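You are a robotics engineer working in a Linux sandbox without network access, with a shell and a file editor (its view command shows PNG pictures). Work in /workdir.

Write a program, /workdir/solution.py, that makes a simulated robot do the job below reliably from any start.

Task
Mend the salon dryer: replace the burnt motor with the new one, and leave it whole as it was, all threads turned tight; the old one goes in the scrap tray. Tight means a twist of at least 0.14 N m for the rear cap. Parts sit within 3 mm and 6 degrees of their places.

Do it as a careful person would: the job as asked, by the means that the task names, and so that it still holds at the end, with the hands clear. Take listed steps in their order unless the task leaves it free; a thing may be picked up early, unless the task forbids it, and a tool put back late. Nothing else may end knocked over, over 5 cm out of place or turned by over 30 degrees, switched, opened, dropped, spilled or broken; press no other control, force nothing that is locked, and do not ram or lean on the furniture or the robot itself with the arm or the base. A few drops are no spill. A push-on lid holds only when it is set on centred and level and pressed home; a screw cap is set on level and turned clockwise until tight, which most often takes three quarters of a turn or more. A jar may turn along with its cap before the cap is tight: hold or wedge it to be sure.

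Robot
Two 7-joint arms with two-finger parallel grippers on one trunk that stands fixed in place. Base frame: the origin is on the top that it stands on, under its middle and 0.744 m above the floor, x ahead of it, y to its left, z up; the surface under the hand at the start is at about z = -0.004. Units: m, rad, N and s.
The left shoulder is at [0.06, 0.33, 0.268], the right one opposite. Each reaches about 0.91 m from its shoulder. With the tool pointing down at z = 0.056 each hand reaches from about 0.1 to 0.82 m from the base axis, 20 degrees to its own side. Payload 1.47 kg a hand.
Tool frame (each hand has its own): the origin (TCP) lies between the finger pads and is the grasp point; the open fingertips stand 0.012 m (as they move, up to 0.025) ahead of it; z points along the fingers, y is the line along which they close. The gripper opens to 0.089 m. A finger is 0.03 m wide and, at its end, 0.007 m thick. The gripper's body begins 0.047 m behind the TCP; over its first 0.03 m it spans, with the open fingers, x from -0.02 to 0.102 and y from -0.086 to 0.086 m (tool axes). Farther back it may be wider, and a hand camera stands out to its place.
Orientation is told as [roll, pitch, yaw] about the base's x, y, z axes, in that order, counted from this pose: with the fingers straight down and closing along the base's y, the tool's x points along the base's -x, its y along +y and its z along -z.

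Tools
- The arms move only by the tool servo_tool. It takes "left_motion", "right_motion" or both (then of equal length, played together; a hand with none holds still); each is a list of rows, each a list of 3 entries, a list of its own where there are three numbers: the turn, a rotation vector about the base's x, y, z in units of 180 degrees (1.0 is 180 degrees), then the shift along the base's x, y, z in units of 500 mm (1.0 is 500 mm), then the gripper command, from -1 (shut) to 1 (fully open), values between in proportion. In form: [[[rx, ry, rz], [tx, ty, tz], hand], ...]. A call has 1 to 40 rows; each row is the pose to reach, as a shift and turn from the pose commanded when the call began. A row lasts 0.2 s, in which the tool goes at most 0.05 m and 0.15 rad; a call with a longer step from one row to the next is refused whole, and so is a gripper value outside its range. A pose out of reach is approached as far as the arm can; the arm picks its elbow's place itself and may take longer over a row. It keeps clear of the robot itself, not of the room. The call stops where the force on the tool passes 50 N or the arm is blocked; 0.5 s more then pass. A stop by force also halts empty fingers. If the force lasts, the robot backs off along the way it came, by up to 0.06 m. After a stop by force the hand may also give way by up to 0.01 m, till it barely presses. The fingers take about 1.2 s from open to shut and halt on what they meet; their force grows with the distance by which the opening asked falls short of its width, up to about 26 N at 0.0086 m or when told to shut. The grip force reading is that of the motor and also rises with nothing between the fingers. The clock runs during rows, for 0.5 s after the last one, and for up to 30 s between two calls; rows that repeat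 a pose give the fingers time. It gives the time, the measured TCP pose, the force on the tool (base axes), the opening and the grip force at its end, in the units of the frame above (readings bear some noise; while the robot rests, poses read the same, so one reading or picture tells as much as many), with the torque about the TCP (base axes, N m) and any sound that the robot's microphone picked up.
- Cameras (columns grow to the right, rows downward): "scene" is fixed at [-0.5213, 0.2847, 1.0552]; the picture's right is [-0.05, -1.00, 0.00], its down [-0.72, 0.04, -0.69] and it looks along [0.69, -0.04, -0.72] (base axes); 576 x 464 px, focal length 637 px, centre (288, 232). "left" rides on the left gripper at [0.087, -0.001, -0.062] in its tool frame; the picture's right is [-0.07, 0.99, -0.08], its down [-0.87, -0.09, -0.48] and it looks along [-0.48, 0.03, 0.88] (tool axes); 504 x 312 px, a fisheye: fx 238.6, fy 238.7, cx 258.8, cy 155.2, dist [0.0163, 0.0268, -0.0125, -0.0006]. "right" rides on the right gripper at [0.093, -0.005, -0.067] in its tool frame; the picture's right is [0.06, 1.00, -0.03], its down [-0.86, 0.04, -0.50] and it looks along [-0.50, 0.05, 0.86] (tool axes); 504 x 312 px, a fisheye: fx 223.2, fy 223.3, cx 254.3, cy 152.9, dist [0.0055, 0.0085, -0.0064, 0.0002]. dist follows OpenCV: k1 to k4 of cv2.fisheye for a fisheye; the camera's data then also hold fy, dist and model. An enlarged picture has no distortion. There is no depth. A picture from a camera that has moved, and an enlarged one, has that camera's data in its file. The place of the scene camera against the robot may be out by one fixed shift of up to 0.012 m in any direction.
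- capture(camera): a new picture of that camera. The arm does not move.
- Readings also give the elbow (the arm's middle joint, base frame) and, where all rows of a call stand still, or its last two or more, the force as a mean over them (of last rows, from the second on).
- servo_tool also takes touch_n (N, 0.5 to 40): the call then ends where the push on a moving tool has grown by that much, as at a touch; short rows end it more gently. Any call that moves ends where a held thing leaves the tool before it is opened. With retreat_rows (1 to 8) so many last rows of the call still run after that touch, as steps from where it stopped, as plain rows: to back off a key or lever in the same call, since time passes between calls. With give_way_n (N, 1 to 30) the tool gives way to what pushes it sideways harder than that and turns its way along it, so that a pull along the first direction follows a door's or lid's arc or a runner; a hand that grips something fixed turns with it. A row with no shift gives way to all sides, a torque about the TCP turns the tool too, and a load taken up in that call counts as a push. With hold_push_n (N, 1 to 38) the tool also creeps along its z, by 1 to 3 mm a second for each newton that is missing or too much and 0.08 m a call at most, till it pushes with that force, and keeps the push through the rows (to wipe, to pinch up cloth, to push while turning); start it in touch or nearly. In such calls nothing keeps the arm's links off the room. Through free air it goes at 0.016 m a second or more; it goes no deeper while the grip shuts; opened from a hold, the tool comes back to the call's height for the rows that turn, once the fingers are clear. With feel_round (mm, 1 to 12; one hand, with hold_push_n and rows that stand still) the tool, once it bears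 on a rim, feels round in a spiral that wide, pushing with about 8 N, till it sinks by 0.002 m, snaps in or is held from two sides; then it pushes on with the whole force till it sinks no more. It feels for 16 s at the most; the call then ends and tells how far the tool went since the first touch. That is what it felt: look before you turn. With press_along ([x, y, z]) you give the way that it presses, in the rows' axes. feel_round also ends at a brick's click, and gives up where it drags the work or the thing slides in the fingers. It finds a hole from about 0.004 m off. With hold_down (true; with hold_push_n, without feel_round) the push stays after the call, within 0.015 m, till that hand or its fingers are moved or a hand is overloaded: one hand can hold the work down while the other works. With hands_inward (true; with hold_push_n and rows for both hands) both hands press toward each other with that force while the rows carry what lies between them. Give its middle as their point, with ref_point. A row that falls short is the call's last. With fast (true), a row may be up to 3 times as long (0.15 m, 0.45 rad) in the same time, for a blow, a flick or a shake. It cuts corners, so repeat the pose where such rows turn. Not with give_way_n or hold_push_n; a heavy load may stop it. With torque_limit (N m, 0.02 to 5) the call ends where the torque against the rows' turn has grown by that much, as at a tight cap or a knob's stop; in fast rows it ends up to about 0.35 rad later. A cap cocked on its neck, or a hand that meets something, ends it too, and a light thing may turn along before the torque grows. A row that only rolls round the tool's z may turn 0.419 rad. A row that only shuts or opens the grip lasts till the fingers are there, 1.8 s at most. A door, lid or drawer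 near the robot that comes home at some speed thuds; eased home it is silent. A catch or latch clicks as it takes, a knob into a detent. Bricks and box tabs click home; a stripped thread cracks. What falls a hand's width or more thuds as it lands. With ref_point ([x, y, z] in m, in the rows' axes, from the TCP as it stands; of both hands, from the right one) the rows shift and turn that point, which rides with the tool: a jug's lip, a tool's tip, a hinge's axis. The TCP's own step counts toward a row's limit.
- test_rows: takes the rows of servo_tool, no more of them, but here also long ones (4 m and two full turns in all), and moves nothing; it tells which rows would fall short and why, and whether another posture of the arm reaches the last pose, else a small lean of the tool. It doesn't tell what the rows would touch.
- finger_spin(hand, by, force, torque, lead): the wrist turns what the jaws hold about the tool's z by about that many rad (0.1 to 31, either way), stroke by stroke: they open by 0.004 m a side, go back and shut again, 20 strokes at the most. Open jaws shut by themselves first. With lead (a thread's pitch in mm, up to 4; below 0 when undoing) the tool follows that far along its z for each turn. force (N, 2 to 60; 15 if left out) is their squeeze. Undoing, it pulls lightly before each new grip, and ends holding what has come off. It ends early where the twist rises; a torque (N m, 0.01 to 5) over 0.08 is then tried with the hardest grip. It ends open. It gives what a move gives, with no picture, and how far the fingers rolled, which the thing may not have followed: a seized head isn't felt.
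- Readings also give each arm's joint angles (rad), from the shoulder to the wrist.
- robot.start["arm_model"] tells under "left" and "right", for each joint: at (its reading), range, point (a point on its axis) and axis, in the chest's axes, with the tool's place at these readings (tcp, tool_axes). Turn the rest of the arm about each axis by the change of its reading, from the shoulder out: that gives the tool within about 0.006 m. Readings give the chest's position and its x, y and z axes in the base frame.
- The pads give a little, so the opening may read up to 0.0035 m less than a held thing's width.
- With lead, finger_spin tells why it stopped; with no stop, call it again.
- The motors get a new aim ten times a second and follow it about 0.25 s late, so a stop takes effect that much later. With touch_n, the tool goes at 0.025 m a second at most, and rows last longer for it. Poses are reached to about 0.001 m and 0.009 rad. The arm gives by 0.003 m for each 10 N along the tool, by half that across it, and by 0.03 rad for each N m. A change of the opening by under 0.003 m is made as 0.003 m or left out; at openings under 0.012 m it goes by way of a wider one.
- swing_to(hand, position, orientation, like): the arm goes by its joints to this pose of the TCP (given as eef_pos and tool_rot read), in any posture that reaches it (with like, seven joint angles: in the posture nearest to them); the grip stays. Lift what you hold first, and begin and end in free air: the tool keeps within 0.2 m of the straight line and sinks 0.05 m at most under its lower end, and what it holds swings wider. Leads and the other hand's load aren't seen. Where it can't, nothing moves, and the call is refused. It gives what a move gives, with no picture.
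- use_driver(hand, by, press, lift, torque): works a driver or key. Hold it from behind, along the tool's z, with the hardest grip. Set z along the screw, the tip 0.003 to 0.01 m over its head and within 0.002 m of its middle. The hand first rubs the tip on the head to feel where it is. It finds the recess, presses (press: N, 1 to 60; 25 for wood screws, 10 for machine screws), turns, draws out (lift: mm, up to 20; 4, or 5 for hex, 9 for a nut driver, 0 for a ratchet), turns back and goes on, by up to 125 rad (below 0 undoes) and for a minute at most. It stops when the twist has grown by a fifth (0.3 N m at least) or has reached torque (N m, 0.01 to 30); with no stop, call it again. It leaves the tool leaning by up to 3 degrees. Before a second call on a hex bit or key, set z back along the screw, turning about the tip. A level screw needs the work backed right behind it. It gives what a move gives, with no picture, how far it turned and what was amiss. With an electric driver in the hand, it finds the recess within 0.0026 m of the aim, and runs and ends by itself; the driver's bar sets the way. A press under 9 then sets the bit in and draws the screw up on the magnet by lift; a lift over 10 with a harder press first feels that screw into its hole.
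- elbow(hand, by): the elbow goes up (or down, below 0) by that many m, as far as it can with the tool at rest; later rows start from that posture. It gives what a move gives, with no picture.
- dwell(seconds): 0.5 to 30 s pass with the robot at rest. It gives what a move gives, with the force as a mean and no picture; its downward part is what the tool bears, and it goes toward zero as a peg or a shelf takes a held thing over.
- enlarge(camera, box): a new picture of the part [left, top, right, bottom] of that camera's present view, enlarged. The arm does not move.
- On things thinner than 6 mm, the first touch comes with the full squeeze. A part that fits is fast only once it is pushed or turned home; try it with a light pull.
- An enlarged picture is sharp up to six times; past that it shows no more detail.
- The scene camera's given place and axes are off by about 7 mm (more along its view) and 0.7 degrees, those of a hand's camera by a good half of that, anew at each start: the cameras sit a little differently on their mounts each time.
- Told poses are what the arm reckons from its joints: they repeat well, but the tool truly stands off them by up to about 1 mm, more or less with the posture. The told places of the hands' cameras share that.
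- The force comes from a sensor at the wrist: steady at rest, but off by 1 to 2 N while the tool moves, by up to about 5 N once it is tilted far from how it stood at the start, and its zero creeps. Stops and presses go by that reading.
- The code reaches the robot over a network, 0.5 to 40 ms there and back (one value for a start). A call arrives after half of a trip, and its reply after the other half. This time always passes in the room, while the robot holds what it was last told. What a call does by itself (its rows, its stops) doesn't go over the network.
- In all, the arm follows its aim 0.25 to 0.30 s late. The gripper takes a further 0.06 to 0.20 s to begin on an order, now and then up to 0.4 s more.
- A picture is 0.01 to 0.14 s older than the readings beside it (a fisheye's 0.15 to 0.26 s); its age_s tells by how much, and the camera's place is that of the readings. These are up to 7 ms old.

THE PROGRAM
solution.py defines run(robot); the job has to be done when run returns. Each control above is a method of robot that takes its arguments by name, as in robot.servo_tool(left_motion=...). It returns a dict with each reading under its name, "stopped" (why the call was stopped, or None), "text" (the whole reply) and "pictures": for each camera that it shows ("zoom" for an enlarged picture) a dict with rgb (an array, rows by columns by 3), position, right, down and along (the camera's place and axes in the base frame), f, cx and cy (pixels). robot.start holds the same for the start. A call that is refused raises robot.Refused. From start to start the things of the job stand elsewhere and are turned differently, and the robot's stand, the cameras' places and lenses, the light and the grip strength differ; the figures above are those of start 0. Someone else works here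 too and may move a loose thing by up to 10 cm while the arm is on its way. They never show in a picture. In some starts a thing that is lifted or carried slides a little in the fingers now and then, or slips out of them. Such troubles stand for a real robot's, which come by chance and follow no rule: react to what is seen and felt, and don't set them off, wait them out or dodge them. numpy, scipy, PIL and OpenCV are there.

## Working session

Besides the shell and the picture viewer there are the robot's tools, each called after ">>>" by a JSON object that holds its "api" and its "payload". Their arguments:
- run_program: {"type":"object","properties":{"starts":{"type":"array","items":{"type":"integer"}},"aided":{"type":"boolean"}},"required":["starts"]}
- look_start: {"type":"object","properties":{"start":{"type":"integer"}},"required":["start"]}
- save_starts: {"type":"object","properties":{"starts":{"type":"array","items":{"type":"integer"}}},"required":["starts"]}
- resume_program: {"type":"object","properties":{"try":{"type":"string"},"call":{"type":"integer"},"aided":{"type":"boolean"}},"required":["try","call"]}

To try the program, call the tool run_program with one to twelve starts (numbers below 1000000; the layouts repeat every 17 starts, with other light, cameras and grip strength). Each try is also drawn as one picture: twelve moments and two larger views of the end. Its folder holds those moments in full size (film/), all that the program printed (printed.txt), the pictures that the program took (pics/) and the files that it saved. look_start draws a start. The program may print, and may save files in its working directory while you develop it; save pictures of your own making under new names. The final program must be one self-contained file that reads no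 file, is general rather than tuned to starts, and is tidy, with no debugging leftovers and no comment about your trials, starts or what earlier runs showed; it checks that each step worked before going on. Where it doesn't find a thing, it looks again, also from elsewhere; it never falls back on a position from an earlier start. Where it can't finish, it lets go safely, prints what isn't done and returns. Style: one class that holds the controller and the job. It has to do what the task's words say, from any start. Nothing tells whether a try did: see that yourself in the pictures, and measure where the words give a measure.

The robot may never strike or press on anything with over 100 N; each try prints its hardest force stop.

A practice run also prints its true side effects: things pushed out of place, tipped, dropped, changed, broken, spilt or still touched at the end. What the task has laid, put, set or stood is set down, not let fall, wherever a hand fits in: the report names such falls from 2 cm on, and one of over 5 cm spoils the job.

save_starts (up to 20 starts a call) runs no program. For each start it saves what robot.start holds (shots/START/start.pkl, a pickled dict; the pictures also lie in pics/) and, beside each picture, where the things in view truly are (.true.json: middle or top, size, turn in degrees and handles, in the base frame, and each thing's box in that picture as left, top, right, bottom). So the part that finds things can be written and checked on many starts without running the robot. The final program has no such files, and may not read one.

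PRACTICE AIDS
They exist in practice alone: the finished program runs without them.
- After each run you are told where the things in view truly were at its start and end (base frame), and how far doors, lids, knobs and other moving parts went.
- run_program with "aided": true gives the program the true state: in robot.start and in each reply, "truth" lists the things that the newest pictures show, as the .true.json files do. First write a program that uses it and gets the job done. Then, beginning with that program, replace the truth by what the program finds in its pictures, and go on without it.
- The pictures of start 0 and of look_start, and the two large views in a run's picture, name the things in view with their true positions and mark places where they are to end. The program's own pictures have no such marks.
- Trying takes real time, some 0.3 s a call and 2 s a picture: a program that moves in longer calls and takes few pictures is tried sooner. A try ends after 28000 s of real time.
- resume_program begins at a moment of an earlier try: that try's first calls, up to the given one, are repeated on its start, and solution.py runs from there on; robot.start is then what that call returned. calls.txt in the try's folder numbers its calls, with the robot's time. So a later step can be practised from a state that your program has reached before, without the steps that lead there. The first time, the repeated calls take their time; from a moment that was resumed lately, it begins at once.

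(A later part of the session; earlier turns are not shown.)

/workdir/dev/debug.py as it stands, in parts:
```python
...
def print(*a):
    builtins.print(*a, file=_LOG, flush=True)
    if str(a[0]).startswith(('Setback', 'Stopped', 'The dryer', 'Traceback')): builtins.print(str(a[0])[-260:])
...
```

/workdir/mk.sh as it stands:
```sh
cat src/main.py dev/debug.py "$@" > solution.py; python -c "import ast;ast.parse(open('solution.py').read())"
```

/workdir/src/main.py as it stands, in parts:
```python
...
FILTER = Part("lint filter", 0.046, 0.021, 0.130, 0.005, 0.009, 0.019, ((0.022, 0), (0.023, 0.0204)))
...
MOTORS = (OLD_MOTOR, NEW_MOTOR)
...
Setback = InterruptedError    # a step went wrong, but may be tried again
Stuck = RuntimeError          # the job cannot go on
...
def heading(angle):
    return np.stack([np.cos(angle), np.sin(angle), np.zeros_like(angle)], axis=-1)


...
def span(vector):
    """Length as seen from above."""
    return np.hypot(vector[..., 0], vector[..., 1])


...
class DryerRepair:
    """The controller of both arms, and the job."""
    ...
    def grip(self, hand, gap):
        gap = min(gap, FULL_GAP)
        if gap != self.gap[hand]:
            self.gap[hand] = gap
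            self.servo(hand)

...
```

```bash
cd /workdir && sed -n 830,1215p src/main.py
```

```text
            self.open_round(part)
            way = self.reach_for(guess + part.grip * UP, self.gap["left"], cost=self.cost_of_repeating(part))
            top = self.sight(part, guess, 0.11)
            if top is not None and span(top - guess) > 0.005:
                continue
            self.tried_ways[part].append(way)
            if top is not None:
                self.move_clear("left", top + HOVER * UP, tool_axes(*way))
                top = self.sight(part, top, 0.012)
            if top is not None:
                self.places[part] = top
                self.grasp(part, top, *way)
                self.tried_ways[part].clear()
                self.rise()
                return self.check_held()
        raise Setback(f"the {part.name} is not where it was seen")

    def retrieve(self, part, near):
        """Search the table for a part, and stand a fallen motor on its foot; gives the part's top."""
        for _ in range(TRIES):
            top = self.search_standing(part, near)
            if top is not None:
                return top
            if part not in MOTORS:
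                break
            lying = self.search_lying(part, near)
            if lying:
                return self.stand_up(part, *lying)
            self.pick_up(UPTURNED[part])
            self.put_aside(-TIP_UP)         # lays it on its side
            near = self.places.pop(UPTURNED[part])
        raise Stuck(f"the {part.name} is not to be found on the table")

    def stand_up(self, motor, can, fan):
        """Grip a lying motor by its can, and set it down tipped so far toward its foot
        that it settles on it; gives its top."""
        def fan_side(yaw):
            return np.sign(tool_axes(yaw)[:, 0] @ heading(fan))

        def unfit(yaw, lean):       # the camera lets the hand tip only a little toward its side
            return np.inf if abs(np.sin(yaw - fan)) > 0.1 or lean - fan_side(yaw) * TIP_UP > 0.61 else 0.0

        self.open_round(CAN)
        yaw, lean = self.reach_for(can + CAN.grip * UP, self.gap["left"], (0.3, 0.15, 0.0, -0.15, -0.3, -0.45), unfit)
        axes = tool_axes(yaw, lean)
        target = can - CAN.grip * axes[:, 2]
        self.move_clear("left", target + HOVER * UP, axes)
        self.lower("left", target[2], 3)
        self.squeeze(CAN)
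        lean -= fan_side(yaw) * TIP_UP
        upright = tool_axes(yaw, lean).T @ UP * (motor.height - CAN.height / 2) * self.scale
        self.held, self.held_top = motor, axes.T @ (can - self.pose("left")[0]) + upright
        self.put_aside(lean)
        return self.places.pop(motor)

    def look_in_hand(self):
        """See whether the held part has slid in the fingers since it was picked up."""
        self.check_held()
        picture = self.in_tool_frame(self.photo(self.held_at(), 0.04))
        top, lean, clarity = fit_held(picture, self.held, self.scale, self.held_top, self.held_lean)
        if clarity < 0.45:
            raise Setback(f"the {self.held.name} does not show clearly in the fingers")
        self.held_top, self.held_lean = top, lean

    def put_down(self, spot, axes):
        """Lower the held part onto a spot under the hand and let go once it bears."""
        part = self.held
        self.check_held()
        top = spot + part.height * self.scale * UP
        target = top - axes @ self.held_top
        self.places[part] = top
        self.move_clear("left", target + 0.025 * UP, axes)
        if not self.lower("left", target[2] - 0.01, 4):
            raise Setback(f"nothing was felt under the {part.name}")
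        self.check_held()
        self.open_round(part)
        self.on_dryer.discard(part)
        self.rise()

    def put_aside(self, lean=0.0):
        self.put_down(*self.free_spot(lean))

    def put_in_tray(self):
        """Go down beside the tray and in over its rim, so that the held part cannot fall far into it."""
        middle, half_width = self.tray
        out = middle - self.shoulder("left")
        spot = at_height(middle + np.clip(COLUMN_ROOM - span(out), 0, 0.015) * heading(bearing(out)),
                         self.table + TRAY_FLOOR)
        length = self.held.height * self.scale + self.held.grip
        clearance = NEW_MOTOR.height * self.scale + 0.004      # over the rim and any part that stands by it
        for _ in range(TRIES):
            entry = self.tray_entry() + (clearance + length) * UP
            way = self.reach_for(spot + length * UP, 0.055, np.arange(5) / 10, self.cost_of_repeating("tray"), entry)
            bare = self.bare_round(entry)
            if np.sum(bare & (span(self.map - middle) < half_width - 0.015)) >= 12:
                raise Setback("the scrap tray is not where it was seen")
            if self.vacant(entry, 0.025, bare):
                self.tried_ways["tray"].append(way)
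                self.move_clear("left", entry, tool_axes(*way))
                self.move_clear("left", at_height(spot, entry[2]))
                return self.put_down(spot, tool_axes(*way))
        raise Setback("no bare spot was found beside the scrap tray")

    def top_on_dryer(self, part):
        """Feel for the part on the dryer's axis; gives its top, or None if it is not there."""
        seat = self.seat(part)
        self.go_over(seat, self.work_yaw())
        self.move_clear("left", seat + (part.height + FINGERTIP + 0.005) * UP)
        top = self.feel_top(seat[2] - 0.006)
        self.servo("left", 0.012 * UP)
        return None if top is None or top < seat[2] - 0.0035 else at_height(seat, top)

    def follow_dryer(self, topmost):
        """Look straight down on the dryer's topmost part, in case the dryer has shifted in its stand."""
        seat, yaw = self.seat(topmost), self.work_yaw()
        self.go_over(seat + ASIDE * heading(yaw), yaw)
        top = self.sight(topmost, seat, 0.008)
        if top is not None and span(top - seat) > 0.0025:
            self.axis = at_height(top, self.axis[2])

    def check_in_place(self, part):
        if self.sight_all_round(part, self.seat(part), 0.008) is None:
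            raise Setback(f"the {part.name} is not seen in its place")

    def hold_dryer(self):
        """Press the handle into its stand with the right hand, which leans away from the left."""
        if self.dryer_held:
            return
        if (self.aim["left"][0] - self.axis) @ heading(self.handle) > -0.05:
            self.go_to_lookout(SURVEY[0])
        tip = at_height(self.axis + HOLD_POINT * heading(self.handle), self.table + HANDLE_TOP * self.scale)
        away = bearing(heading(self.handle) + 2 * heading(self.mid_yaw("right", tip)))
        axes = turn(0.45 * heading(away + np.pi / 2)) @ tool_axes(away + np.pi / 2)
        target = tip - FINGERTIP * axes[:, 2]
        self.grip("right", 0.0)
        self.swing("right", target + 0.3 * UP, axes)
        self.move_clear("right", target + 0.02 * UP)
        if not self.lower("right", target[2] - 0.012, 5):
            raise Setback("the right hand did not feel the handle")
        self.servo("right", rest=8, hold_push_n=10, hold_down=True, press_along=[0, 0, -1])
        self.dryer_held = True

    def roll(self, angle, **options):
        """Turn the left hand about the dryer's axis; above zero undoes the cap."""
        return self.servo("left", spin=angle * UP, **options)

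    def grasp_cap(self, top, roll):
        """Grip the cap on the dryer, with the wrist rolled so far from its middle."""
        yaw = self.mid_yaw("left", top) + roll
        self.open_round(CAP)
        self.move("left", at_height(self.aim["left"][0], max(self.aim["left"][0][2], top[2] + HOVER)))
        self.swing("left", top + HOVER * UP, tool_axes(yaw))
        self.grasp(CAP, top, yaw)

    def unscrew_cap(self, top):
        """Undo the cap stroke by stroke until it lifts freely."""
        climb = THREAD_PITCH * self.scale * STROKE / (2 * np.pi) * UP
        self.grasp_cap(top, -STROKE / 2)
        for stroke in range(8):
            self.roll(STROKE, shift=climb)
            if stroke >= 2:
                snagged = self.servo("left", 0.005 * UP, pace=0.002, rest=3, touch_n=6)
                if not snagged and self.state["left_ft_force"][2] > -1.5:
                    return
                self.servo("left", -0.005 * UP, pace=0.002, touch_n=6)
            self.grip("left", CAP.width * self.scale + 0.014)
            self.roll(-STROKE, spin_pace=0.4)
            self.squeeze(CAP)
        raise Stuck("the rear cap does not come off")

    def rock_off_filter(self):
        """Unclip the held filter and rock it off the motor, which may follow a straight pull."""
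        for angle in (0.055, 0.07, 0.085):
            (start, axes), height = self.aim["left"], self.held_at()[2]
            for _ in range(8):
                self.servo("left", 0.0015 * UP, rest=1)
                if self.held_at()[2] > height + 0.002:
                    break
            for step in range(2, 18):
                tilt = turn((-1) ** step * angle * axes[:, 0])
                self.move("left", start + (0.001 * step - 0.018) * UP + 0.018 * tilt @ UP, tilt @ axes, rest=1)
            self.move("left", start + 0.018 * UP, axes)
            self.draw_up()
            if any(self.sight(motor, self.seat(motor) + 0.008 * UP, 0.015) is not None for motor in MOTORS):
                return
            self.lower("left", start[2], 8)
        raise Setback("the motor does not part from the lint filter")

    def draw_up(self):
        self.servo("left", 0.035 * UP, pace=0.002)
        self.check_held()
        self.rise()

    def lift_off_neck(self, motor):
        """Set aside a motor that has fallen onto the dryer; a wide, deep grip takes it however it sits."""
        self.go_over(self.axis, self.work_yaw() + next(self.neck_sides))
        self.grip("left", FULL_GAP)
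        self.move_clear("left", self.seat(NECK) + (FINGERTIP + 0.002) * UP)
        self.grip("left", 0.0)
        self.held, self.held_top = motor, -0.008 * UP
        self.draw_up()
        self.put_aside()

    def take_off(self, part):
        """Take a part from its place on the dryer into the left hand. Tells whether it was there."""
        if part not in self.on_dryer:
            return False
        if part is not CAP:
            self.hold_dryer()
        top = self.top_on_dryer(part)
        if top is None:
            self.on_dryer.discard(part)
            return False
        if part in MOTORS and top[2] > self.seat(part)[2] + 0.012:
            self.lift_off_neck(part)
            return False
        if part is CAP:
            self.unscrew_cap(top)
        else:
            self.grasp(part, top, self.work_yaw())
        if part is FILTER:
            self.rock_off_filter()
        else:
            self.draw_up()
        return True

    def insert(self):
        """Lower the held part into its place on the dryer and let go of it."""
        part, yaw = self.held, self.work_yaw()
        seat = self.seat(part)
        self.on_dryer.add(part)
        self.go_over(seat, yaw)
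        ring = heading(yaw + np.pi / 3 * np.array([0, 3, 1, 4, 2, 5]))
        for nudge in (0 * UP, *(0.0012 * ring), *(0.0024 * ring)):
            self.look_in_hand()
            axes = tool_axes(yaw, self.held_lean)
            home = seat + nudge - axes @ self.held_top
            clear = home + (part.height * self.scale + 0.002) * UP
            self.move_clear("left", clear + 0.004 * UP, axes)
            self.move_clear("left", at_height(2 * clear - self.pose("left")[0], clear[2]))
            self.lower("left", home[2] - 0.004, 5 if part is CAP else 10)
            self.check_held()
            if self.held_at()[2] < seat[2] + part.entered:
                self.open_round(part)
                self.places.pop(part)
                self.move("left", at_height(self.aim["left"][0], seat[2] + HOVER + 0.01))
                return
            self.move("left", clear + 0.01 * UP)
        raise Setback(f"the {part.name} does not enter its place")

    def press_home(self, part):
        """Push on the rim of an inserted part with both fingertips."""
        seat = self.seat(part)
        self.swing("left", seat + (HOVER + 0.01) * UP, tool_axes(self.work_yaw()))
        self.grip("left", part.width * self.scale - 0.015)
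        for force in (16, 26):
            if not self.lower("left", seat[2] + FINGERTIP - 0.011, force):
                raise Setback(f"the {part.name} is not felt in its place")
            if self.pose("left")[0][2] - FINGERTIP < seat[2] + 0.0023:
                return
        raise Setback(f"the {part.name} does not go home")

    def screw_down(self):
        """Turn the cap stroke by stroke until it binds at the end of its thread."""
        seat = self.seat(CAP)
        for _ in range(6):
            self.grasp_cap(seat + 0.002 * UP, STROKE / 2)
            if any(self.roll(-STROKE / 4, hold_push_n=4, torque_limit=0.12) for _ in range(4)):
                self.open_round(CAP)
                top = self.top_on_dryer(CAP)
                if top is not None and top[2] < seat[2] + 0.001:
                    return
        raise Setback("the rear cap does not run down its thread")

    def tighten(self):
        """Turn the cap on in small steps, the last ones smallest, until the wrist feels it tight."""
        self.grasp_cap(self.seat(CAP), 1.0)
        slack, twist = max(self.call("dwell", seconds=0.5)["left_ft_torque"][2], 0.0), 0.0
        for _ in range(160):
            self.roll(-0.015 if twist < 0.65 * TIGHT else -0.005, rest=2)
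            twist = max(twist, self.state["left_ft_torque"][2] - slack)
            if twist > TIGHT:
                self.open_round(CAP)
                return
        raise Setback("the rear cap does not get tight")

    # --------------------------------------------------------------- the job

    def remove(self, part):
        if self.take_off(part):
            self.put_aside()

    def scrap_old_motor(self):
        if not self.take_off(OLD_MOTOR):
            self.park_right()
            self.tray = self.search_tray()
            self.pick_up(OLD_MOTOR)
        self.put_in_tray()
        self.park_right()
        if not self.old_motor_scrapped():
            raise Setback("the burnt motor is not seen in the scrap tray")

    def old_motor_scrapped(self):
        top = self.sight_all_round(OLD_MOTOR, self.places[OLD_MOTOR], 0.05)
        middle, half_width = self.tray_in(self.photo()) or self.tray
        return top is not None and span(top - middle) < half_width

    def set_in(self, part, beneath):
        """Fetch a part and set it on the dryer, from scratch if an earlier attempt left it there."""
        self.remove(part)
        self.park_right()
        self.follow_dryer(beneath)
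        self.pick_up(part)
        self.insert()

    def push_in(self, part, beneath):
        self.set_in(part, beneath)
        self.press_home(part)
        self.check_in_place(part)

    def screw_on_cap(self):
        self.set_in(CAP, FILTER)
        self.screw_down()
        self.tighten()

    def look_over_work(self):
        if OLD_MOTOR not in self.places or not self.old_motor_scrapped():
            self.scrap_old_motor()
        self.check_in_place(CAP)

    def recover(self):
        """After a setback: set down what the left hand carries, and bring both hands up."""
        if self.holding():
            top, seat = self.held_at(), self.seat(self.held)
            if span(top - seat) > 0.01 or top[2] > seat[2] + self.held.entered:
                try:
                    self.put_aside()
                except Setback:
                    if self.holding():
                        self.lower("left", self.table, 4)
        elif self.held:
            self.places[self.held] = at_height(self.held_at(), self.table + self.held.height * self.scale)
        self.held = None
        self.grip("left", max(self.gap["left"], self.state["left_finger_gap"] + 0.016))
        self.rise()
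        self.park_right()

    def attempt(self, step, *arguments):
        for _ in range(ATTEMPTS):
            try:
                return step(*arguments)
            except Setback as setback:
                reason = setback
                print(f"Setback: {reason}")
            with suppress(Setback):
                self.recover()
        raise Stuck(reason)

    def run(self):
        steps = {"find the dryer": (self.survey,),
                 "measure the table": (self.measure_table,),
                 "take off the rear cap": (self.remove, CAP),
                 "take off the lint filter": (self.remove, FILTER),
                 "put the burnt motor in the scrap tray": (self.scrap_old_motor,),
                 "fit the new motor": (self.push_in, NEW_MOTOR, NECK),
                 "fit the lint filter": (self.push_in, FILTER, NEW_MOTOR),
                 "screw the rear cap tight": (self.screw_on_cap,),
                 "look over the work": (self.look_over_work,)}
        try:
            for name in list(steps):
                self.attempt(*steps[name])
                del steps[name]
            print("The dryer is mended.")
        except Stuck as reason:
            print(f"Stopped: {reason}. Not done: {'; '.join(steps)}.")
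        with suppress(Setback):
            self.recover()
            self.rise(0.33)


def run(robot):
    DryerRepair(robot).run()
```

```bash
cd /workdir && cp src/main.py src/v11.py && cat dev/debug.py && cat > dev/x_neck.py <<'EOF'

DONE = set()
_carry = DryerRepair.carry
def carry(s, point):
    p = s.held
    if p in MOTORS and p not in DONE:
        DONE.add(p); rng = np.random.default_rng(int(s.axis[0] * 1e7) + len(DONE))
        r = rng.uniform(0.003, 0.016); a = rng.uniform(0, 6.28)
        _carry(s, s.axis + r * heading(a))
        s.grip('left', 0.046); s.grip('left', 0.0)
        s.robot.capture(camera='left'); s.robot.capture(camera='right')
        t = s.robot.T[p.name]; d = np.array(t['centre']) - s.axis
        builtins.print(f"DROP {p.name} at {span(s.aim['left'][0] - s.axis):.3f} -> r {span(d):.3f} z {t['centre'][2] - s.table:.3f} tilt {t['tilt']}")
        raise Setback('let go')
    _carry(s, point)
DryerRepair.carry = carry
_push = DryerRepair.push_in
def push_in(s, part, b):
    if part is FILTER: raise Stuck('test over, both motors done')
    _push(s, part, b)
DryerRepair.push_in = push_in
_lift = DryerRepair.lift_off_neck
def lift(s, m):
    builtins.print('LIFT_OFF_NECK', m.name)
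    _lift(s, m)
DryerRepair.lift_off_neck = lift
EOF
sh mk.sh dev/x_neck.py
```

```text
# ---- development logging
import builtins, functools, pickle, sys, traceback
_LOG = open('log.txt', 'w')
def print(*a):
    builtins.print(*a, file=_LOG, flush=True)
    if str(a[0]).startswith(('Setback', 'Stopped', 'The dryer', 'Traceback')): builtins.print(str(a[0])[-260:])
np.set_printoptions(precision=4, suppress=True, linewidth=220)
class Spy:
    def __init__(s, robot): s._r = robot; s.start = robot.start; s.Refused = robot.Refused; s.T = {}; s.n = 0
    def __getattr__(s, name):
        f = getattr(s._r, name)
        def g(**kw):
            s.n += 1
            try: r = f(**kw)
            except s.Refused as e: print('   REFUSED', name, str(e)[:200]); raise
            for t in r.get('truth', []): s.T[t['name']] = t
            if name in ('servo_tool', 'swing_to'):
                h = kw.get('hand') or ('left' if 'left_motion' in kw else 'right')
                who = '<'.join([f.name for f in traceback.extract_stack()[:-1] if f.name not in ('w', 'servo', 'move', 'call', 'attempt', 'run', '<genexpr>')][:-4:-1])
                extra = [l[:260] for l in r['text'].split('\n') if not l.startswith(('left_', 'right_', 'chest', 'time')) and 'joints allow' not in l]
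                extra = ['TOUCH' if 'as much as was asked' in e else e for e in extra]
                print(f"  {s.n} {r['time']} {h[0]} {who} p{np.round(np.array(r[h+'_eef_pos'])*1000,1)} r{r[h+'_tool_rot']} F{r[h+'_ft_force']} Tz{r[h+'_ft_torque'][2]} g{r[h+'_finger_gap']}", *extra)
            if name == 'test_rows' and 'every' not in r['text']: print('   TEST', r['text'][:200])
            return r
        return g
def _truth(self, part):
    t = self.robot.T.get(part.name)
    return '' if t is None else f"TRUE {t['centre']} top {t['foot_top_z'][1]} tilt {t['tilt']} yaw {t['yaw']}"
def _wrap(name, after):
    f = getattr(DryerRepair, name)
    @functools.wraps(f)
    def w(self, *a, **k):
        r = f(self, *a, **k); after(self, r, *a); return r
    setattr(DryerRepair, name, w)
PICS = []
_wrap('photo', lambda s, r, *a: PICS.append(dict(pic=r, args=a, pose=s.pose('left'), T=dict(s.robot.T), n=s.robot.n, table=s.table, scale=s.scale, held=(s.held and s.held.name, s.held_top, s.held_lean, None), who=[f.name for f in traceback.extract_stack() if f.name != 'w'][-6:-1])))
_wrap('sight', lambda s, r, part, g, *a: print('SIGHT', part.name, g, '->', r, _truth(s, part)))
_wrap('search_lying', lambda s, r, p, *a: print('LYING', r, _truth(s, p)))
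_wrap('stand_up', lambda s, r, p, *a: print('STOOD', r, _truth(s, p)))
_wrap('calibrate', lambda s, r: print('CALIB', s.axis, s.mount, _truth(s, CAP)))
_wrap('measure_table', lambda s, r: print('TABLE', round(s.table, 4), round(s.scale, 3), 'handle', np.degrees(s.handle), 'tray', s.tray))
_wrap('reach_for', lambda s, r, t, *a: print('REACH', t, np.array(r) - [s.mid_yaw('left', t), 0]))
_wrap('pick_up', lambda s, r, p: print('PICKED', p.name, s.held_top, s.held_lean, s.pose('left')[0] + s.pose('left')[1] @ s.held_top, _truth(s, p)))
_wrap('look_in_hand', lambda s, r: print('INHAND', s.held.name, s.held_top, round(s.held_lean, 3), s.pose('left')[0] + s.pose('left')[1] @ s.held_top, _truth(s, s.held)))
_wrap('top_on_dryer', lambda s, r, p: print('FELT', p.name, r, s.seat(p), _truth(s, p)))
_wrap('open_round', lambda s, r, p: s.robot.T and print('   open', p.name, _truth(s, p)))
_wrap('press_home', lambda s, r, p: print('PRESSED', p.name, round(s.pose('left')[0][2] - FINGERTIP - s.seat(p)[2], 4)))
def run(robot):
    if 'left' not in robot.start['pictures']: robot.start['pictures'].update(robot.capture(camera='left')['pictures'])
    job = DryerRepair(Spy(robot))
    try: job.run()
    except Exception: print(traceback.format_exc())
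    finally:
        pickle.dump(PICS, open('pics.pkl', 'wb'))
```

>>> {"api": "run_program", "payload": {"starts": [166,171,157,167,156,163,160,162], "aided": true}}

```text
start 166: the program ran to its end; ended at 786 s after 530 calls; force stops 0; side effects: none; picture: runs/057_start166/film.png
truly, at the start (base frame, m): new motor middle [0.015, 0.188, 0.014], turned 25.0 degrees; lint filter middle [0.324, 0.128, 0.108], turned -136.0 degrees; rear cap middle [0.324, 0.128, 0.108], turned 32.0 degrees; scrap top [0.378, 0.291, -0.003], turned -133.0 degrees; leaflet middle [0.465, 0.025, 0.123], turned -140.0 degrees; salon dryer middle [0.27, 0.075, 0.048], turned -136.0 degrees; scrap tray middle [0.378, 0.291, 0.006], turned -133.0 degrees
truly, at the end (base frame, m): 
Setback: stopped (left hand): the held thing left the tool; the commanded pose is now the measured one
DROP burnt motor at 0.005 -> r 0.002 z 0.098 tilt 0
Setback: let go
LIFT_OFF_NECK burnt motor
DROP new motor at 0.003 -> r 0.316 z 0.020 tilt 0
Setback: let go
Setback: stopped in row 4 (left hand): the held thing left the tool; the commanded pose is now the measured one
Stopped: test over, both motors done. Not done: fit the lint filter; screw the rear cap tight; look over the work.

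start 171: the program ran to its end; ended at 932 s after 727 calls; force stops 0; side effects: none; picture: runs/057_start171/film.png
truly, at the start (base frame, m): new motor middle [0.107, 0.205, 0.018], turned 12.0 degrees; lint filter middle [0.313, 0.25, 0.113], turned -86.0 degrees; rear cap middle [0.313, 0.25, 0.112], turned 6.0 degrees; scrap top [0.192, 0.321, 0.001], turned -82.0 degrees; leaflet middle [0.551, 0.165, 0.13], turned -97.0 degrees; salon dryer middle [0.318, 0.174, 0.052], turned -86.0 degrees; scrap tray middle [0.192, 0.321, 0.008], turned -82.0 degrees
truly, at the end (base frame, m): new motor middle [0.313, 0.25, 0.096], turned 7.0 degrees; lint filter middle [0.303, 0.425, 0.007], turned -168.0 degrees; rear cap middle [0.391, 0.373, 0.014], turned 9.0 degrees; burnt motor middle [0.205, 0.32, 0.022], turned 28.0 degrees; scrap top [0.192, 0.321, 0.001], turned -82.0 degrees; salon dryer middle [0.318, 0.174, 0.052], turned -86.0 degrees; leaflet middle [0.551, 0.165, 0.13], turned -97.0 degrees; scrap tray middle [0.192, 0.321, 0.008], turned -82.0 degrees
DROP burnt motor at 0.008 -> r 0.006 z 0.120 tilt 56
Setback: let go
LIFT_OFF_NECK burnt motor
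DROP new motor at 0.013 -> r 0.007 z 0.120 tilt 57
Setback: let go
LIFT_OFF_NECK new motor
Stopped: test over, both motors done. Not done: fit the lint filter; screw the rear cap tight; look over the work.

start 157: the program ran to its end; ended at 917 s after 706 calls; force stops 0; side effects: none; picture: runs/057_start157/film.png
truly, at the start (base frame, m): new motor middle [0.186, 0.085, 0.014], turned 172.0 degrees; lint filter middle [0.347, 0.214, 0.111], turned -90.0 degrees; rear cap middle [0.347, 0.214, 0.11], turned 43.0 degrees; scrap top [0.241, 0.384, -0.005], turned -119.0 degrees; salon dryer middle [0.347, 0.135, 0.048], turned -90.0 degrees; leaflet middle [0.601, 0.088, 0.13], turned -94.0 degrees; scrap tray middle [0.241, 0.384, 0.003], turned -119.0 degrees
truly, at the end (base frame, m): new motor middle [0.347, 0.213, 0.094], turned 122.0 degrees; lint filter middle [0.484, 0.388, 0.002], turned -173.0 degrees; rear cap middle [0.396, 0.34, 0.009], turned 45.0 degrees; burnt motor middle [0.244, 0.383, 0.017], turned 32.0 degrees; scrap top [0.241, 0.384, -0.005], turned -119.0 degrees; salon dryer middle [0.347, 0.135, 0.048], turned -90.0 degrees; leaflet middle [0.601, 0.088, 0.13], turned -94.0 degrees; scrap tray middle [0.241, 0.384, 0.003], turned -119.0 degrees
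DROP burnt motor at 0.008 -> r 0.008 z 0.123 tilt 50
Setback: let go
LIFT_OFF_NECK burnt motor
DROP new motor at 0.008 -> r 0.007 z 0.122 tilt 65
Setback: let go
LIFT_OFF_NECK new motor
Stopped: test over, both motors done. Not done: fit the lint filter; screw the rear cap tight; look over the work.

start 167: the program ran to its end; ended at 600 s after 319 calls; force stops 1, the hardest at 58 N; side effects: none; picture: runs/057_start167/film.png
truly, at the start (base frame, m): new motor middle [0.353, -0.027, 0.018], turned 27.0 degrees; lint filter middle [0.248, 0.055, 0.113], turned -135.0 degrees; rear cap middle [0.248, 0.055, 0.112], turned 21.0 degrees; scrap top [0.314, 0.257, 0.001], turned -168.0 degrees; leaflet middle [0.457, -0.119, 0.121], turned -133.0 degrees; scrap tray middle [0.314, 0.257, 0.01], turned -168.0 degrees; salon dryer middle [0.194, 0.001, 0.052], turned -135.0 degrees
truly, at the end (base frame, m): new motor middle [0.248, 0.054, 0.096], turned -38.0 degrees; lint filter middle [0.44, 0.176, 0.007], turned -170.0 degrees; rear cap middle [0.376, 0.096, 0.014], turned 8.0 degrees; burnt motor middle [0.317, 0.258, 0.022], turned -158.0 degrees; scrap top [0.314, 0.257, 0.001], turned -168.0 degrees; salon dryer middle [0.194, 0.001, 0.052], turned -135.0 degrees; leaflet middle [0.457, -0.119, 0.121], turned -133.0 degrees; scrap tray middle [0.314, 0.257, 0.01], turned -168.0 degrees
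DROP burnt motor at 0.009 -> r 0.007 z 0.119 tilt 57
Setback: let go
Setback: stopped in row 3 (right hand): the force on the tool passed its limit at 58 N (the readings are from after the stop); the commanded pose is now the measured one
LIFT_OFF_NECK burnt motor
DROP new motor at 0.012 -> r 0.013 z 0.127 tilt 0
Setback: let go
LIFT_OFF_NECK new motor
Stopped: test over, both motors done. Not done: fit the lint filter; screw the rear cap tight; look over the work.

start 156: the program ran to its end; ended at 743 s after 509 calls; force stops 0; side effects: none; picture: runs/057_start156/film.png
truly, at the start (base frame, m): new motor middle [0.226, 0.195, 0.014], turned 29.0 degrees; lint filter middle [0.356, 0.145, 0.109], turned -128.0 degrees; rear cap middle [0.356, 0.145, 0.108], turned -10.0 degrees; scrap top [0.274, 0.311, -0.003], turned -120.0 degrees; leaflet middle [0.514, -0.002, 0.131], turned -139.0 degrees; salon dryer middle [0.309, 0.085, 0.048], turned -128.0 degrees; scrap tray middle [0.274, 0.311, 0.005], turned -120.0 degrees
truly, at the end (base frame, m): new motor middle [0.356, 0.145, 0.092], turned -72.0 degrees; lint filter middle [0.536, 0.256, 0.003], turned 171.0 degrees; rear cap middle [0.436, 0.253, 0.01], turned -10.0 degrees; burnt motor middle [0.277, 0.316, 0.018], turned -120.0 degrees; scrap top [0.274, 0.311, -0.003], turned -120.0 degrees; salon dryer middle [0.309, 0.085, 0.048], turned -128.0 degrees; leaflet middle [0.514, -0.002, 0.131], turned -139.0 degrees; scrap tray middle [0.274, 0.311, 0.005], turned -120.0 degrees
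DROP burnt motor at 0.015 -> r 0.013 z 0.127 tilt 0
Setback: let go
LIFT_OFF_NECK burnt motor
DROP new motor at 0.008 -> r 0.007 z 0.120 tilt 54
Setback: let go
LIFT_OFF_NECK new motor
Stopped: test over, both motors done. Not done: fit the lint filter; screw the rear cap tight; look over the work.

start 163: the program ran to its end; ended at 1316 s after 1143 calls; force stops 0; side effects: none; picture: runs/057_start163/film.png
truly, at the start (base frame, m): new motor middle [0.218, 0.034, 0.013], turned 138.0 degrees; lint filter middle [0.336, 0.213, 0.111], turned -86.0 degrees; rear cap middle [0.336, 0.213, 0.11], turned 54.0 degrees; scrap top [0.266, 0.431, -0.005], turned -87.0 degrees; salon dryer middle [0.342, 0.134, 0.048], turned -86.0 degrees; leaflet middle [0.557, 0.277, 0.134], turned -97.0 degrees; scrap tray middle [0.266, 0.431, 0.004], turned -87.0 degrees
truly, at the end (base frame, m): new motor middle [0.337, 0.212, 0.094], turned 147.0 degrees; lint filter middle [0.347, 0.601, 0.002], turned -107.0 degrees; rear cap middle [0.396, 0.509, 0.009], turned 73.0 degrees; burnt motor middle [0.27, 0.436, 0.017], turned 72.0 degrees; scrap top [0.266, 0.431, -0.005], turned -87.0 degrees; salon dryer middle [0.341, 0.134, 0.048], turned -86.0 degrees; leaflet middle [0.557, 0.277, 0.134], turned -97.0 degrees; scrap tray middle [0.266, 0.431, 0.004], turned -87.0 degrees
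DROP burnt motor at 0.006 -> r 0.007 z 0.123 tilt 61
Setback: let go
LIFT_OFF_NECK burnt motor
Setback: stopped in row 4 (left hand): the held thing left the tool; the commanded pose is now the measured one
Setback: stopped (left hand): the held thing left the tool; the commanded pose is now the measured one
DROP new motor at 0.003 -> r 0.008 z 0.123 tilt 44
Setback: let go
LIFT_OFF_NECK new motor
Setback: a pose is out of the left arm's reach
LIFT_OFF_NECK new motor
Stopped: test over, both motors done. Not done: fit the lint filter; screw the rear cap tight; look over the work.

start 160: the program ran to its end; ended at 578 s after 318 calls; force stops 0; side effects: none; picture: runs/057_start160/film.png
truly, at the start (base frame, m): new motor middle [0.327, 0.182, 0.016], turned 70.0 degrees; lint filter middle [0.291, 0.073, 0.117], turned -132.0 degrees; rear cap middle [0.291, 0.073, 0.116], turned 36.0 degrees; scrap top [0.442, 0.25, -0.002], turned -133.0 degrees; leaflet middle [0.507, -0.036, 0.13], turned -139.0 degrees; salon dryer middle [0.237, 0.013, 0.052], turned -132.0 degrees; scrap tray middle [0.442, 0.25, 0.006], turned -133.0 degrees
truly, at the end (base frame, m): new motor middle [0.291, 0.072, 0.099], turned 10.0 degrees; lint filter middle [0.36, 0.373, 0.005], turned -114.0 degrees; rear cap middle [0.299, 0.293, 0.012], turned 42.0 degrees; burnt motor middle [0.443, 0.253, 0.02], turned 149.0 degrees; scrap top [0.442, 0.25, -0.002], turned -133.0 degrees; salon dryer middle [0.236, 0.013, 0.052], turned -132.0 degrees; leaflet middle [0.507, -0.036, 0.13], turned -139.0 degrees; scrap tray middle [0.442, 0.25, 0.006], turned -133.0 degrees
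DROP burnt motor at 0.011 -> r 0.008 z 0.127 tilt 53
Setback: let go
LIFT_OFF_NECK burnt motor
DROP new motor at 0.008 -> r 0.008 z 0.125 tilt 66
Setback: let go
LIFT_OFF_NECK new motor
Stopped: test over, both motors done. Not done: fit the lint filter; screw the rear cap tight; look over the work.

start 162: the program ran to its end; ended at 632 s after 350 calls; force stops 0; side effects: none; picture: runs/057_start162/film.png
truly, at the start (base frame, m): new motor middle [0.115, -0.006, 0.019], turned -85.0 degrees; lint filter middle [0.313, 0.145, 0.12], turned -96.0 degrees; rear cap middle [0.313, 0.145, 0.118], turned -96.0 degrees; scrap top [0.296, 0.278, 0.001], turned -126.0 degrees; salon dryer middle [0.304, 0.064, 0.055], turned -96.0 degrees; leaflet middle [0.574, 0.199, 0.126], turned -113.0 degrees; scrap tray middle [0.296, 0.278, 0.009], turned -126.0 degrees
truly, at the end (base frame, m): new motor middle [0.313, 0.145, 0.102], turned -134.0 degrees; lint filter middle [0.364, 0.416, 0.008], turned -176.0 degrees; rear cap middle [0.435, 0.344, 0.015], turned -79.0 degrees; burnt motor middle [0.3, 0.284, 0.023], turned 73.0 degrees; scrap top [0.296, 0.278, 0.001], turned -126.0 degrees; salon dryer middle [0.304, 0.065, 0.055], turned -96.0 degrees; scrap tray middle [0.296, 0.278, 0.009], turned -126.0 degrees; leaflet middle [0.574, 0.199, 0.126], turned -113.0 degrees
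DROP burnt motor at 0.009 -> r 0.007 z 0.127 tilt 46
Setback: let go
LIFT_OFF_NECK burnt motor
DROP new motor at 0.014 -> r 0.008 z 0.127 tilt 52
Setback: let go
LIFT_OFF_NECK new motor
Setback: a pose is out of the left arm's reach
LIFT_OFF_NECK new motor
Stopped: test over, both motors done. Not done: fit the lint filter; screw the rear cap tight; look over the work.
```

```bash
cd /workdir && grep -n -B14 -A14 "58 N" runs/057_start167/log.txt | cut -c1-250 | head -70
```

```text
119-  138 263.0 l rise<draw_up<take_off p[248.   55.5 185.5] r[0.0, 0.0, -2.426] F[0.5, 0.3, -0.5] Tz-0.01 g0.0356
120-  140 263.8 l carry<carry<reach_for p[245.8  64.1 184.9] r[0.0, 0.0, -2.415] F[0.7, 0.2, -0.5] Tz-0.01 g0.0356
121-  141 264.8 l grip<carry<reach_for p[245.4  64.2 184.7] r[0.0, 0.0, -2.417] F[0.4, 0.3, 0.1] Tz-0.01 g0.0456
122-  142 266.4 l grip<carry<reach_for p[245.4  64.2 184.6] r[-0.002, 0.0, -2.417] F[0.9, 0.4, 0.0] Tz-0.01 g0.0
123-Setback: let go
124-  145 267.6 l grip<recover<<module> p[245.4  64.2 184.6] r[-0.002, 0.0, -2.417] F[0.4, 0.4, 0.2] Tz-0.01 g0.0159
125-  146 268.4 l rise<recover<<module> p[245.7  63.9 216.7] r[0.0, 0.0, -2.415] F[0.7, 0.3, 0.0] Tz0.0 g0.0159
126-  147 270.8 r park_right<recover<<module> p[188.7 -41.3 446.4] r[0.45, 0.0, -0.529] F[0.1, 1.1, 0.6] Tz-0.04 g0.0
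127-  148 272.7 r swing<park_right<recover p[ 196.6 -157.6  549.5] r[0.005, 0.0, 0.199] F[0.1, 0.5, 0.2] Tz-0.01 g0.0
128-  149 273.9 l rise<go_to_lookout<hold_dryer p[245.2  64.3 327. ] r[0.0, 0.0, -2.417] F[0.4, 0.6, 0.0] Tz0.01 g0.0159
129-  150 276.5 l swing<try_swing<go_to_lookout p[366.4 425.  420.3] r[0.0, 0.298, -2.843] F[0.8, 0.3, 0.0] Tz-0.01 g0.0159
130-  151 278.5 r swing<hold_dryer<take_off p[186.   -2.8 391.3] r[0.445, -0.002, -0.534] F[0.1, 1.0, 0.5] Tz-0.02 g0.0
131-  152 290.3 r move_clear<hold_dryer<take_off p[185.9  -2.7 111.5] r[0.445, -0.002, -0.534] F[0.0, 0.9, 0.4] Tz-0.03 g0.0
132-  153 293.2 r lower<hold_dryer<take_off p[185.9  -2.1  93.7] r[0.445, -0.002, -0.534] F[-0.1, 0.8, 1.0] Tz-0.02 g0.0 TOUCH
133:  154 294.2 r hold_dryer<take_off<scrap_old_motor p[185.4  -1.7  94.2] r[0.447, -0.004, -0.534] F[-0.8, -0.4, 2.0] Tz-0.03 g0.0 stops so far: 1, the hardest at 58 N stopped in row 3 (right hand): the force on the tool passed its limit at 58 N (th
134:Setback: stopped in row 3 (right hand): the force on the tool passed its limit at 58 N (the readings are from after the stop); the commanded pose is now the measured one
135:  155 295.4 l grip<recover<<module> p[366.2 424.4 420.1] r[-0.002, 0.298, -2.845] F[0.9, 0.5, -0.1] Tz-0.01 g0.0321 stops so far: 1, the hardest at 58 N
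136:  156 297.7 r park_right<recover<<module> p[188.6 -40.4 449.5] r[0.447, -0.002, -0.534] F[-0.2, 0.9, 0.4] Tz-0.05 g0.0 stops so far: 1, the hardest at 58 N
137:  157 299.7 r swing<park_right<recover p[ 197.  -157.4  549.5] r[0.0, -0.001, 0.199] F[0.0, 0.8, 0.3] Tz-0.01 g0.0 stops so far: 1, the hardest at 58 N
138:  158 301.7 r swing<hold_dryer<take_off p[185.8  -2.6 390.9] r[0.447, -0.004, -0.531] F[-0.6, 1.1, 0.9] Tz-0.07 g0.0 stops so far: 1, the hardest at 58 N
139:  159 313.4 r move_clear<hold_dryer<take_off p[185.9  -2.8 111. ] r[0.447, -0.002, -0.531] F[0.0, 0.9, 0.9] Tz-0.04 g0.0 stops so far: 1, the hardest at 58 N
140:  160 316.2 r lower<hold_dryer<take_off p[185.8  -3.1  94.4] r[0.447, -0.002, -0.529] F[0.0, 0.7, 1.2] Tz-0.03 g0.0 stops so far: 1, the hardest at 58 N TOUCH
141:  161 318.5 r hold_dryer<take_off<scrap_old_motor p[185.6  -2.2  94. ] r[0.45, -0.004, -0.531] F[-0.7, -4.0, 10.0] Tz-0.01 g0.0 stops so far: 1, the hardest at 58 N
142:  162 321.2 l swing<go_over<top_on_dryer p[247.5  55.1 216.8] r[0.0, 0.002, -2.426] F[0.6, 0.3, 0.0] Tz0.01 g0.0321 stops so far: 1, the hardest at 58 N
143:  163 322.8 l move_clear<top_on_dryer<take_off p[248.   55.4 191.4] r[0.0, 0.002, -2.426] F[0.7, 0.2, 0.2] Tz0.01 g0.0321 stops so far: 1, the hardest at 58 N
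144:  164 324.3 l grip<feel_top<top_on_dryer p[248.   55.4 191.4] r[0.0, 0.002, -2.426] F[0.6, 0.4, 0.2] Tz0.01 g0.0 stops so far: 1, the hardest at 58 N
145:  165 327.8 l lower<feel_top<top_on_dryer p[248.2  54.7 166.6] r[0.0, 0.002, -2.426] F[0.3, 1.0, 1.1] Tz0.0 g0.0 stops so far: 1, the hardest at 58 N TOUCH
146:  166 328.6 l top_on_dryer<take_off<scrap_old_motor p[248.3  55.1 178.5] r[0.002, 0.002, -2.426] F[0.6, 0.3, 0.3] Tz0.0 g0.0 stops so far: 1, the hardest at 58 N
147-FELT burnt motor [0.2479 0.0554 0.1426] [0.2479 0.0554 0.1183] TRUE [0.249, 0.049, 0.116] top 0.151 tilt 46 yaw -144.0
148:  167 329.4 l rise<carry<carry p[248.   56.  216.7] r[0.002, 0.002, -2.426] F[0.4, 0.8, -0.1] Tz0.0 g0.0 stops so far: 1, the hardest at 58 N
149:  168 330.2 l swing<go_over<lift_off_neck p[248.1  55.8 216.7] r[0.0, 0.002, -2.426] F[0.5, 0.6, 0.0] Tz0.0 g0.0 stops so far: 1, the hardest at 58 N
150:  169 332.1 l grip<lift_off_neck<lift p[248.   55.5 217.2] r[0.002, 0.002, -2.426] F[0.4, 0.7, 0.0] Tz0.0 g0.0888 stops so far: 1, the hardest at 58 N
151:  170 336.2 l move_clear<lift_off_neck<lift p[248.4  55.2 129.4] r[0.0, 0.002, -2.426] F[0.5, 0.3, 0.5] Tz0.01 g0.0888 stops so far: 1, the hardest at 58 N
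152:  171 338.3 l grip<lift_off_neck<lift p[249.9  53.5 131.9] r[0.004, 0.0, -2.423] F[3.5, -2.6, 1.2] Tz0.06 g0.054 stops so far: 1, the hardest at 58 N
153:  172 342.5 l draw_up<lift_off_neck<lift p[248.2  55.5 164.2] r[-0.005, 0.0, -2.424] F[0.5, 0.6, -0.7] Tz0.01 g0.054 stops so far: 1, the hardest at 58 N
154:  173 343.2 l rise<draw_up<lift_off_neck p[248.4  55.2 185.7] r[-0.002, 0.0, -2.424] F[0.6, 0.6, -0.7] Tz0.01 g0.054 stops so far: 1, the hardest at 58 N
155:  175 349.9 l carry<carry<reach_for p[451.3 275.9 185.3] r[0.0, -0.002, -1.595] F[0.8, 0.8, -0.8] Tz0.01 g0.054 stops so far: 1, the hardest at 58 N
156:  176 352.7 l swing<try_swing<reach_for p[451.1 275.9 185.2] r[0.002, -0.002, 3.005] F[0.6, 0.7, -0.5] Tz0.01 g0.054 stops so far: 1, the hardest at 58 N
157-REACH [0.451  0.2762 0.0219] [0. 0.]
158:  178 353.5 l rise<free_spot<put_aside p[450.9 276.  217.2] r[0.001, -0.002, 3.008] F[0.7, 0.7, -0.5] Tz0.0 g0.054 stops so far: 1, the hardest at 58 N
159:  181 361.6 l move_clear<put_down<put_aside p[451.  276.   56.4] r[0.001, -0.002, 3.008] F[0.5, 0.6, -0.5] Tz0.02 g0.054 stops so far: 1, the hardest at 58 N
160:  182 364.3 l lower<put_down<put_aside p[452.  276.1  40.4] r[0.001, -0.002, 3.008] F[0.5, 0.5, 0.3] Tz0.01 g0.054 stops so far: 1, the hardest at 58 N TOUCH
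161:  183 365.1 l grip<open_round<put_down p[452.  276.1  40.4] r[0.001, -0.002, 3.008] F[1.0, 0.7, 0.3] Tz0.01 g0.054 stops so far: 1, the hardest at 58 N
162-   open burnt motor TRUE [0.448, 0.275, 0.025] top 0.06 tilt 46 yaw 167.0
163:  184 366.6 l rise<put_down<put_aside p[450.4 276.7 216.9] r[0.001, -0.002, 3.008] F[0.6, 1.0, -0.8] Tz0.01 g0.054 stops so far: 1, the hardest at 58 N
164:  185 369.0 r park_right<scrap_old_motor<<module> p[188.3 -41.6 446.7] r[0.446, -0.002, -0.531] F[-0.5, 0.7, 0.0] Tz-0.05 g0.0 stops so far: 1, the hardest at 58 N
165:  186 371.0 r swing<park_right<scrap_old_motor p[ 197.1 -158.1  550.1] r[0.0, -0.002, 0.201] F[-0.6, 0.9, 0.3] Tz-0.01 g0.0 stops so far: 1, the hardest at 58 N
166:  187 372.3 l grip<lookouts<search_tray p[451.1 276.4 217. ] r[0.001, -0.002, 3.008] F[0.6, 0.7, 0.1] Tz0.0 g0.0888 heard: thud stops so far: 1, the hardest at 58 N
167:  188 373.5 l rise<go_to_lookout<lookouts p[451.2 276.4 327.5] r[0.002, 0.002, 3.007] F[0.4, 0.3, -0.2] Tz0.0 g0.0888 stops so far: 1, the hardest at 58 N
168:  189 374.8 l swing<try_swing<go_to_lookout p[360.2 219.4 420.3] r[-0.002, 0.302, 2.796] F[0.7, 0.5, 0.1] Tz-0.03 g0.0888 stops so far: 1, the hardest at 58 N
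169:  192 377.2 l grip<open_round<pick_up p[361.  219.7 420. ] r[-0.002, 0.298, 2.791] F[0.7, 0.7, 0.0] Tz-0.04 g0.0516 stops so far: 1, the hardest at 58 N
170-   open burnt motor TRUE [0.494, 0.305, 0.018] top 0.039 tilt 0 yaw 169.0
171:  193 378.9 l swing<try_swing<reach_for p[451.  276.1 216.3] r[0.003, -0.002, 3.004] F[0.8, 0.6, -0.1] Tz0.0 g0.0516 stops so far: 1, the hardest at 58 N
172-REACH [0.451  0.2762 0.0486] [0. 0.]
173-SIGHT burnt motor [0.451  0.2762 0.0396] -> [0.4935 0.3053 0.0396] TRUE [0.494, 0.305, 0.018] top 0.039 tilt 0 yaw 169.0
174-   open burnt motor TRUE [0.494, 0.305, 0.018] top 0.039 tilt 0 yaw 169.0
175:  197 381.4 l swing<try_swing<reach_for p[493.8 305.8 216.8] r[0.002, 0.0, 3.086] F[0.7, 0.6, 0.3] Tz-0.01 g0.0516 stops so far: 1, the hardest at 58 N
176-REACH [0.4935 0.3053 0.0486] [0. 0.]
177-SIGHT burnt motor [0.4935 0.3053 0.0396] -> [0.4935 0.3054 0.0396] TRUE [0.494, 0.305, 0.018] top 0.039 tilt 0 yaw 169.0
178:  201 388.2 l move_clear<pick_up<scrap_old_motor p[493.6 305.5  89.6] r[0.002, 0.002, 3.084] F[0.8, 0.6, 0.0] Tz0.0 g0.0516 stops so far: 1, the hardest at 58 N
179-SIGHT burnt motor [0.4935 0.3054 0.0396] -> [0.4933 0.3049 0.0396] TRUE [0.494, 0.305, 0.018] top 0.039 tilt 0 yaw 169.0
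180-   open burnt motor TRUE [0.494, 0.305, 0.018] top 0.039 tilt 0 yaw 169.0
181:  204 391.6 l move_clear<grasp<pick_up p[493.2 304.6  49.1] r[0.002, 0.002, 3.084] F[0.6, 0.6, 0.2] Tz0.0 g0.0516 stops so far: 1, the hardest at 58 N
182:  205 392.9 l grip<squeeze<grasp p[493.1 304.6  49.1] r[0.002, 0.002, 3.084] F[0.7, 0.9, 0.3] Tz0.01 g0.0351 stops so far: 1, the hardest at 58 N
183:  206 394.3 l rise<pick_up<scrap_old_motor p[492.6 304.6 185.7] r[0.002, 0.0, 3.084] F[0.5, 0.8, -0.8] Tz0.0 g0.0351 stops so far: 1, the hardest at 58 N
184-PICKED burnt motor [ 0.0001 -0.      0.0095] 0.0 [0.4927 0.3046 0.1762] TRUE [0.493, 0.304, 0.154] top 0.176 tilt 0 yaw 168.0
185:  208 400.1 l carry<carry<reach_for p[303.2 132.1 184.9] r[-0.002, 0.002, 2.461] F[0.2, 1.0, -0.7] Tz0.01 g0.0351 stops so far: 1, the hardest at 58 N
186:  209 402.7 l swing<try_swing<reach_for p[303.2 131.7 185.3] r[0.002, -0.001, -2.614] F[0.5, 0.7, -0.5] Tz0.0 g0.0351 stops so far: 1, the hardest at 58 N
187-REACH [0.316  0.2582 0.0526] [0.8 0. ]
188:  213 407.9 l move_clear<put_in_tray<scrap_old_motor p[303.  131.8  95.5] r[0.002, -0.001, -2.616] F[0.7, 0.7, -0.5] Tz0.01 g0.0351 stops so far: 1, the hardest at 58 N
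```

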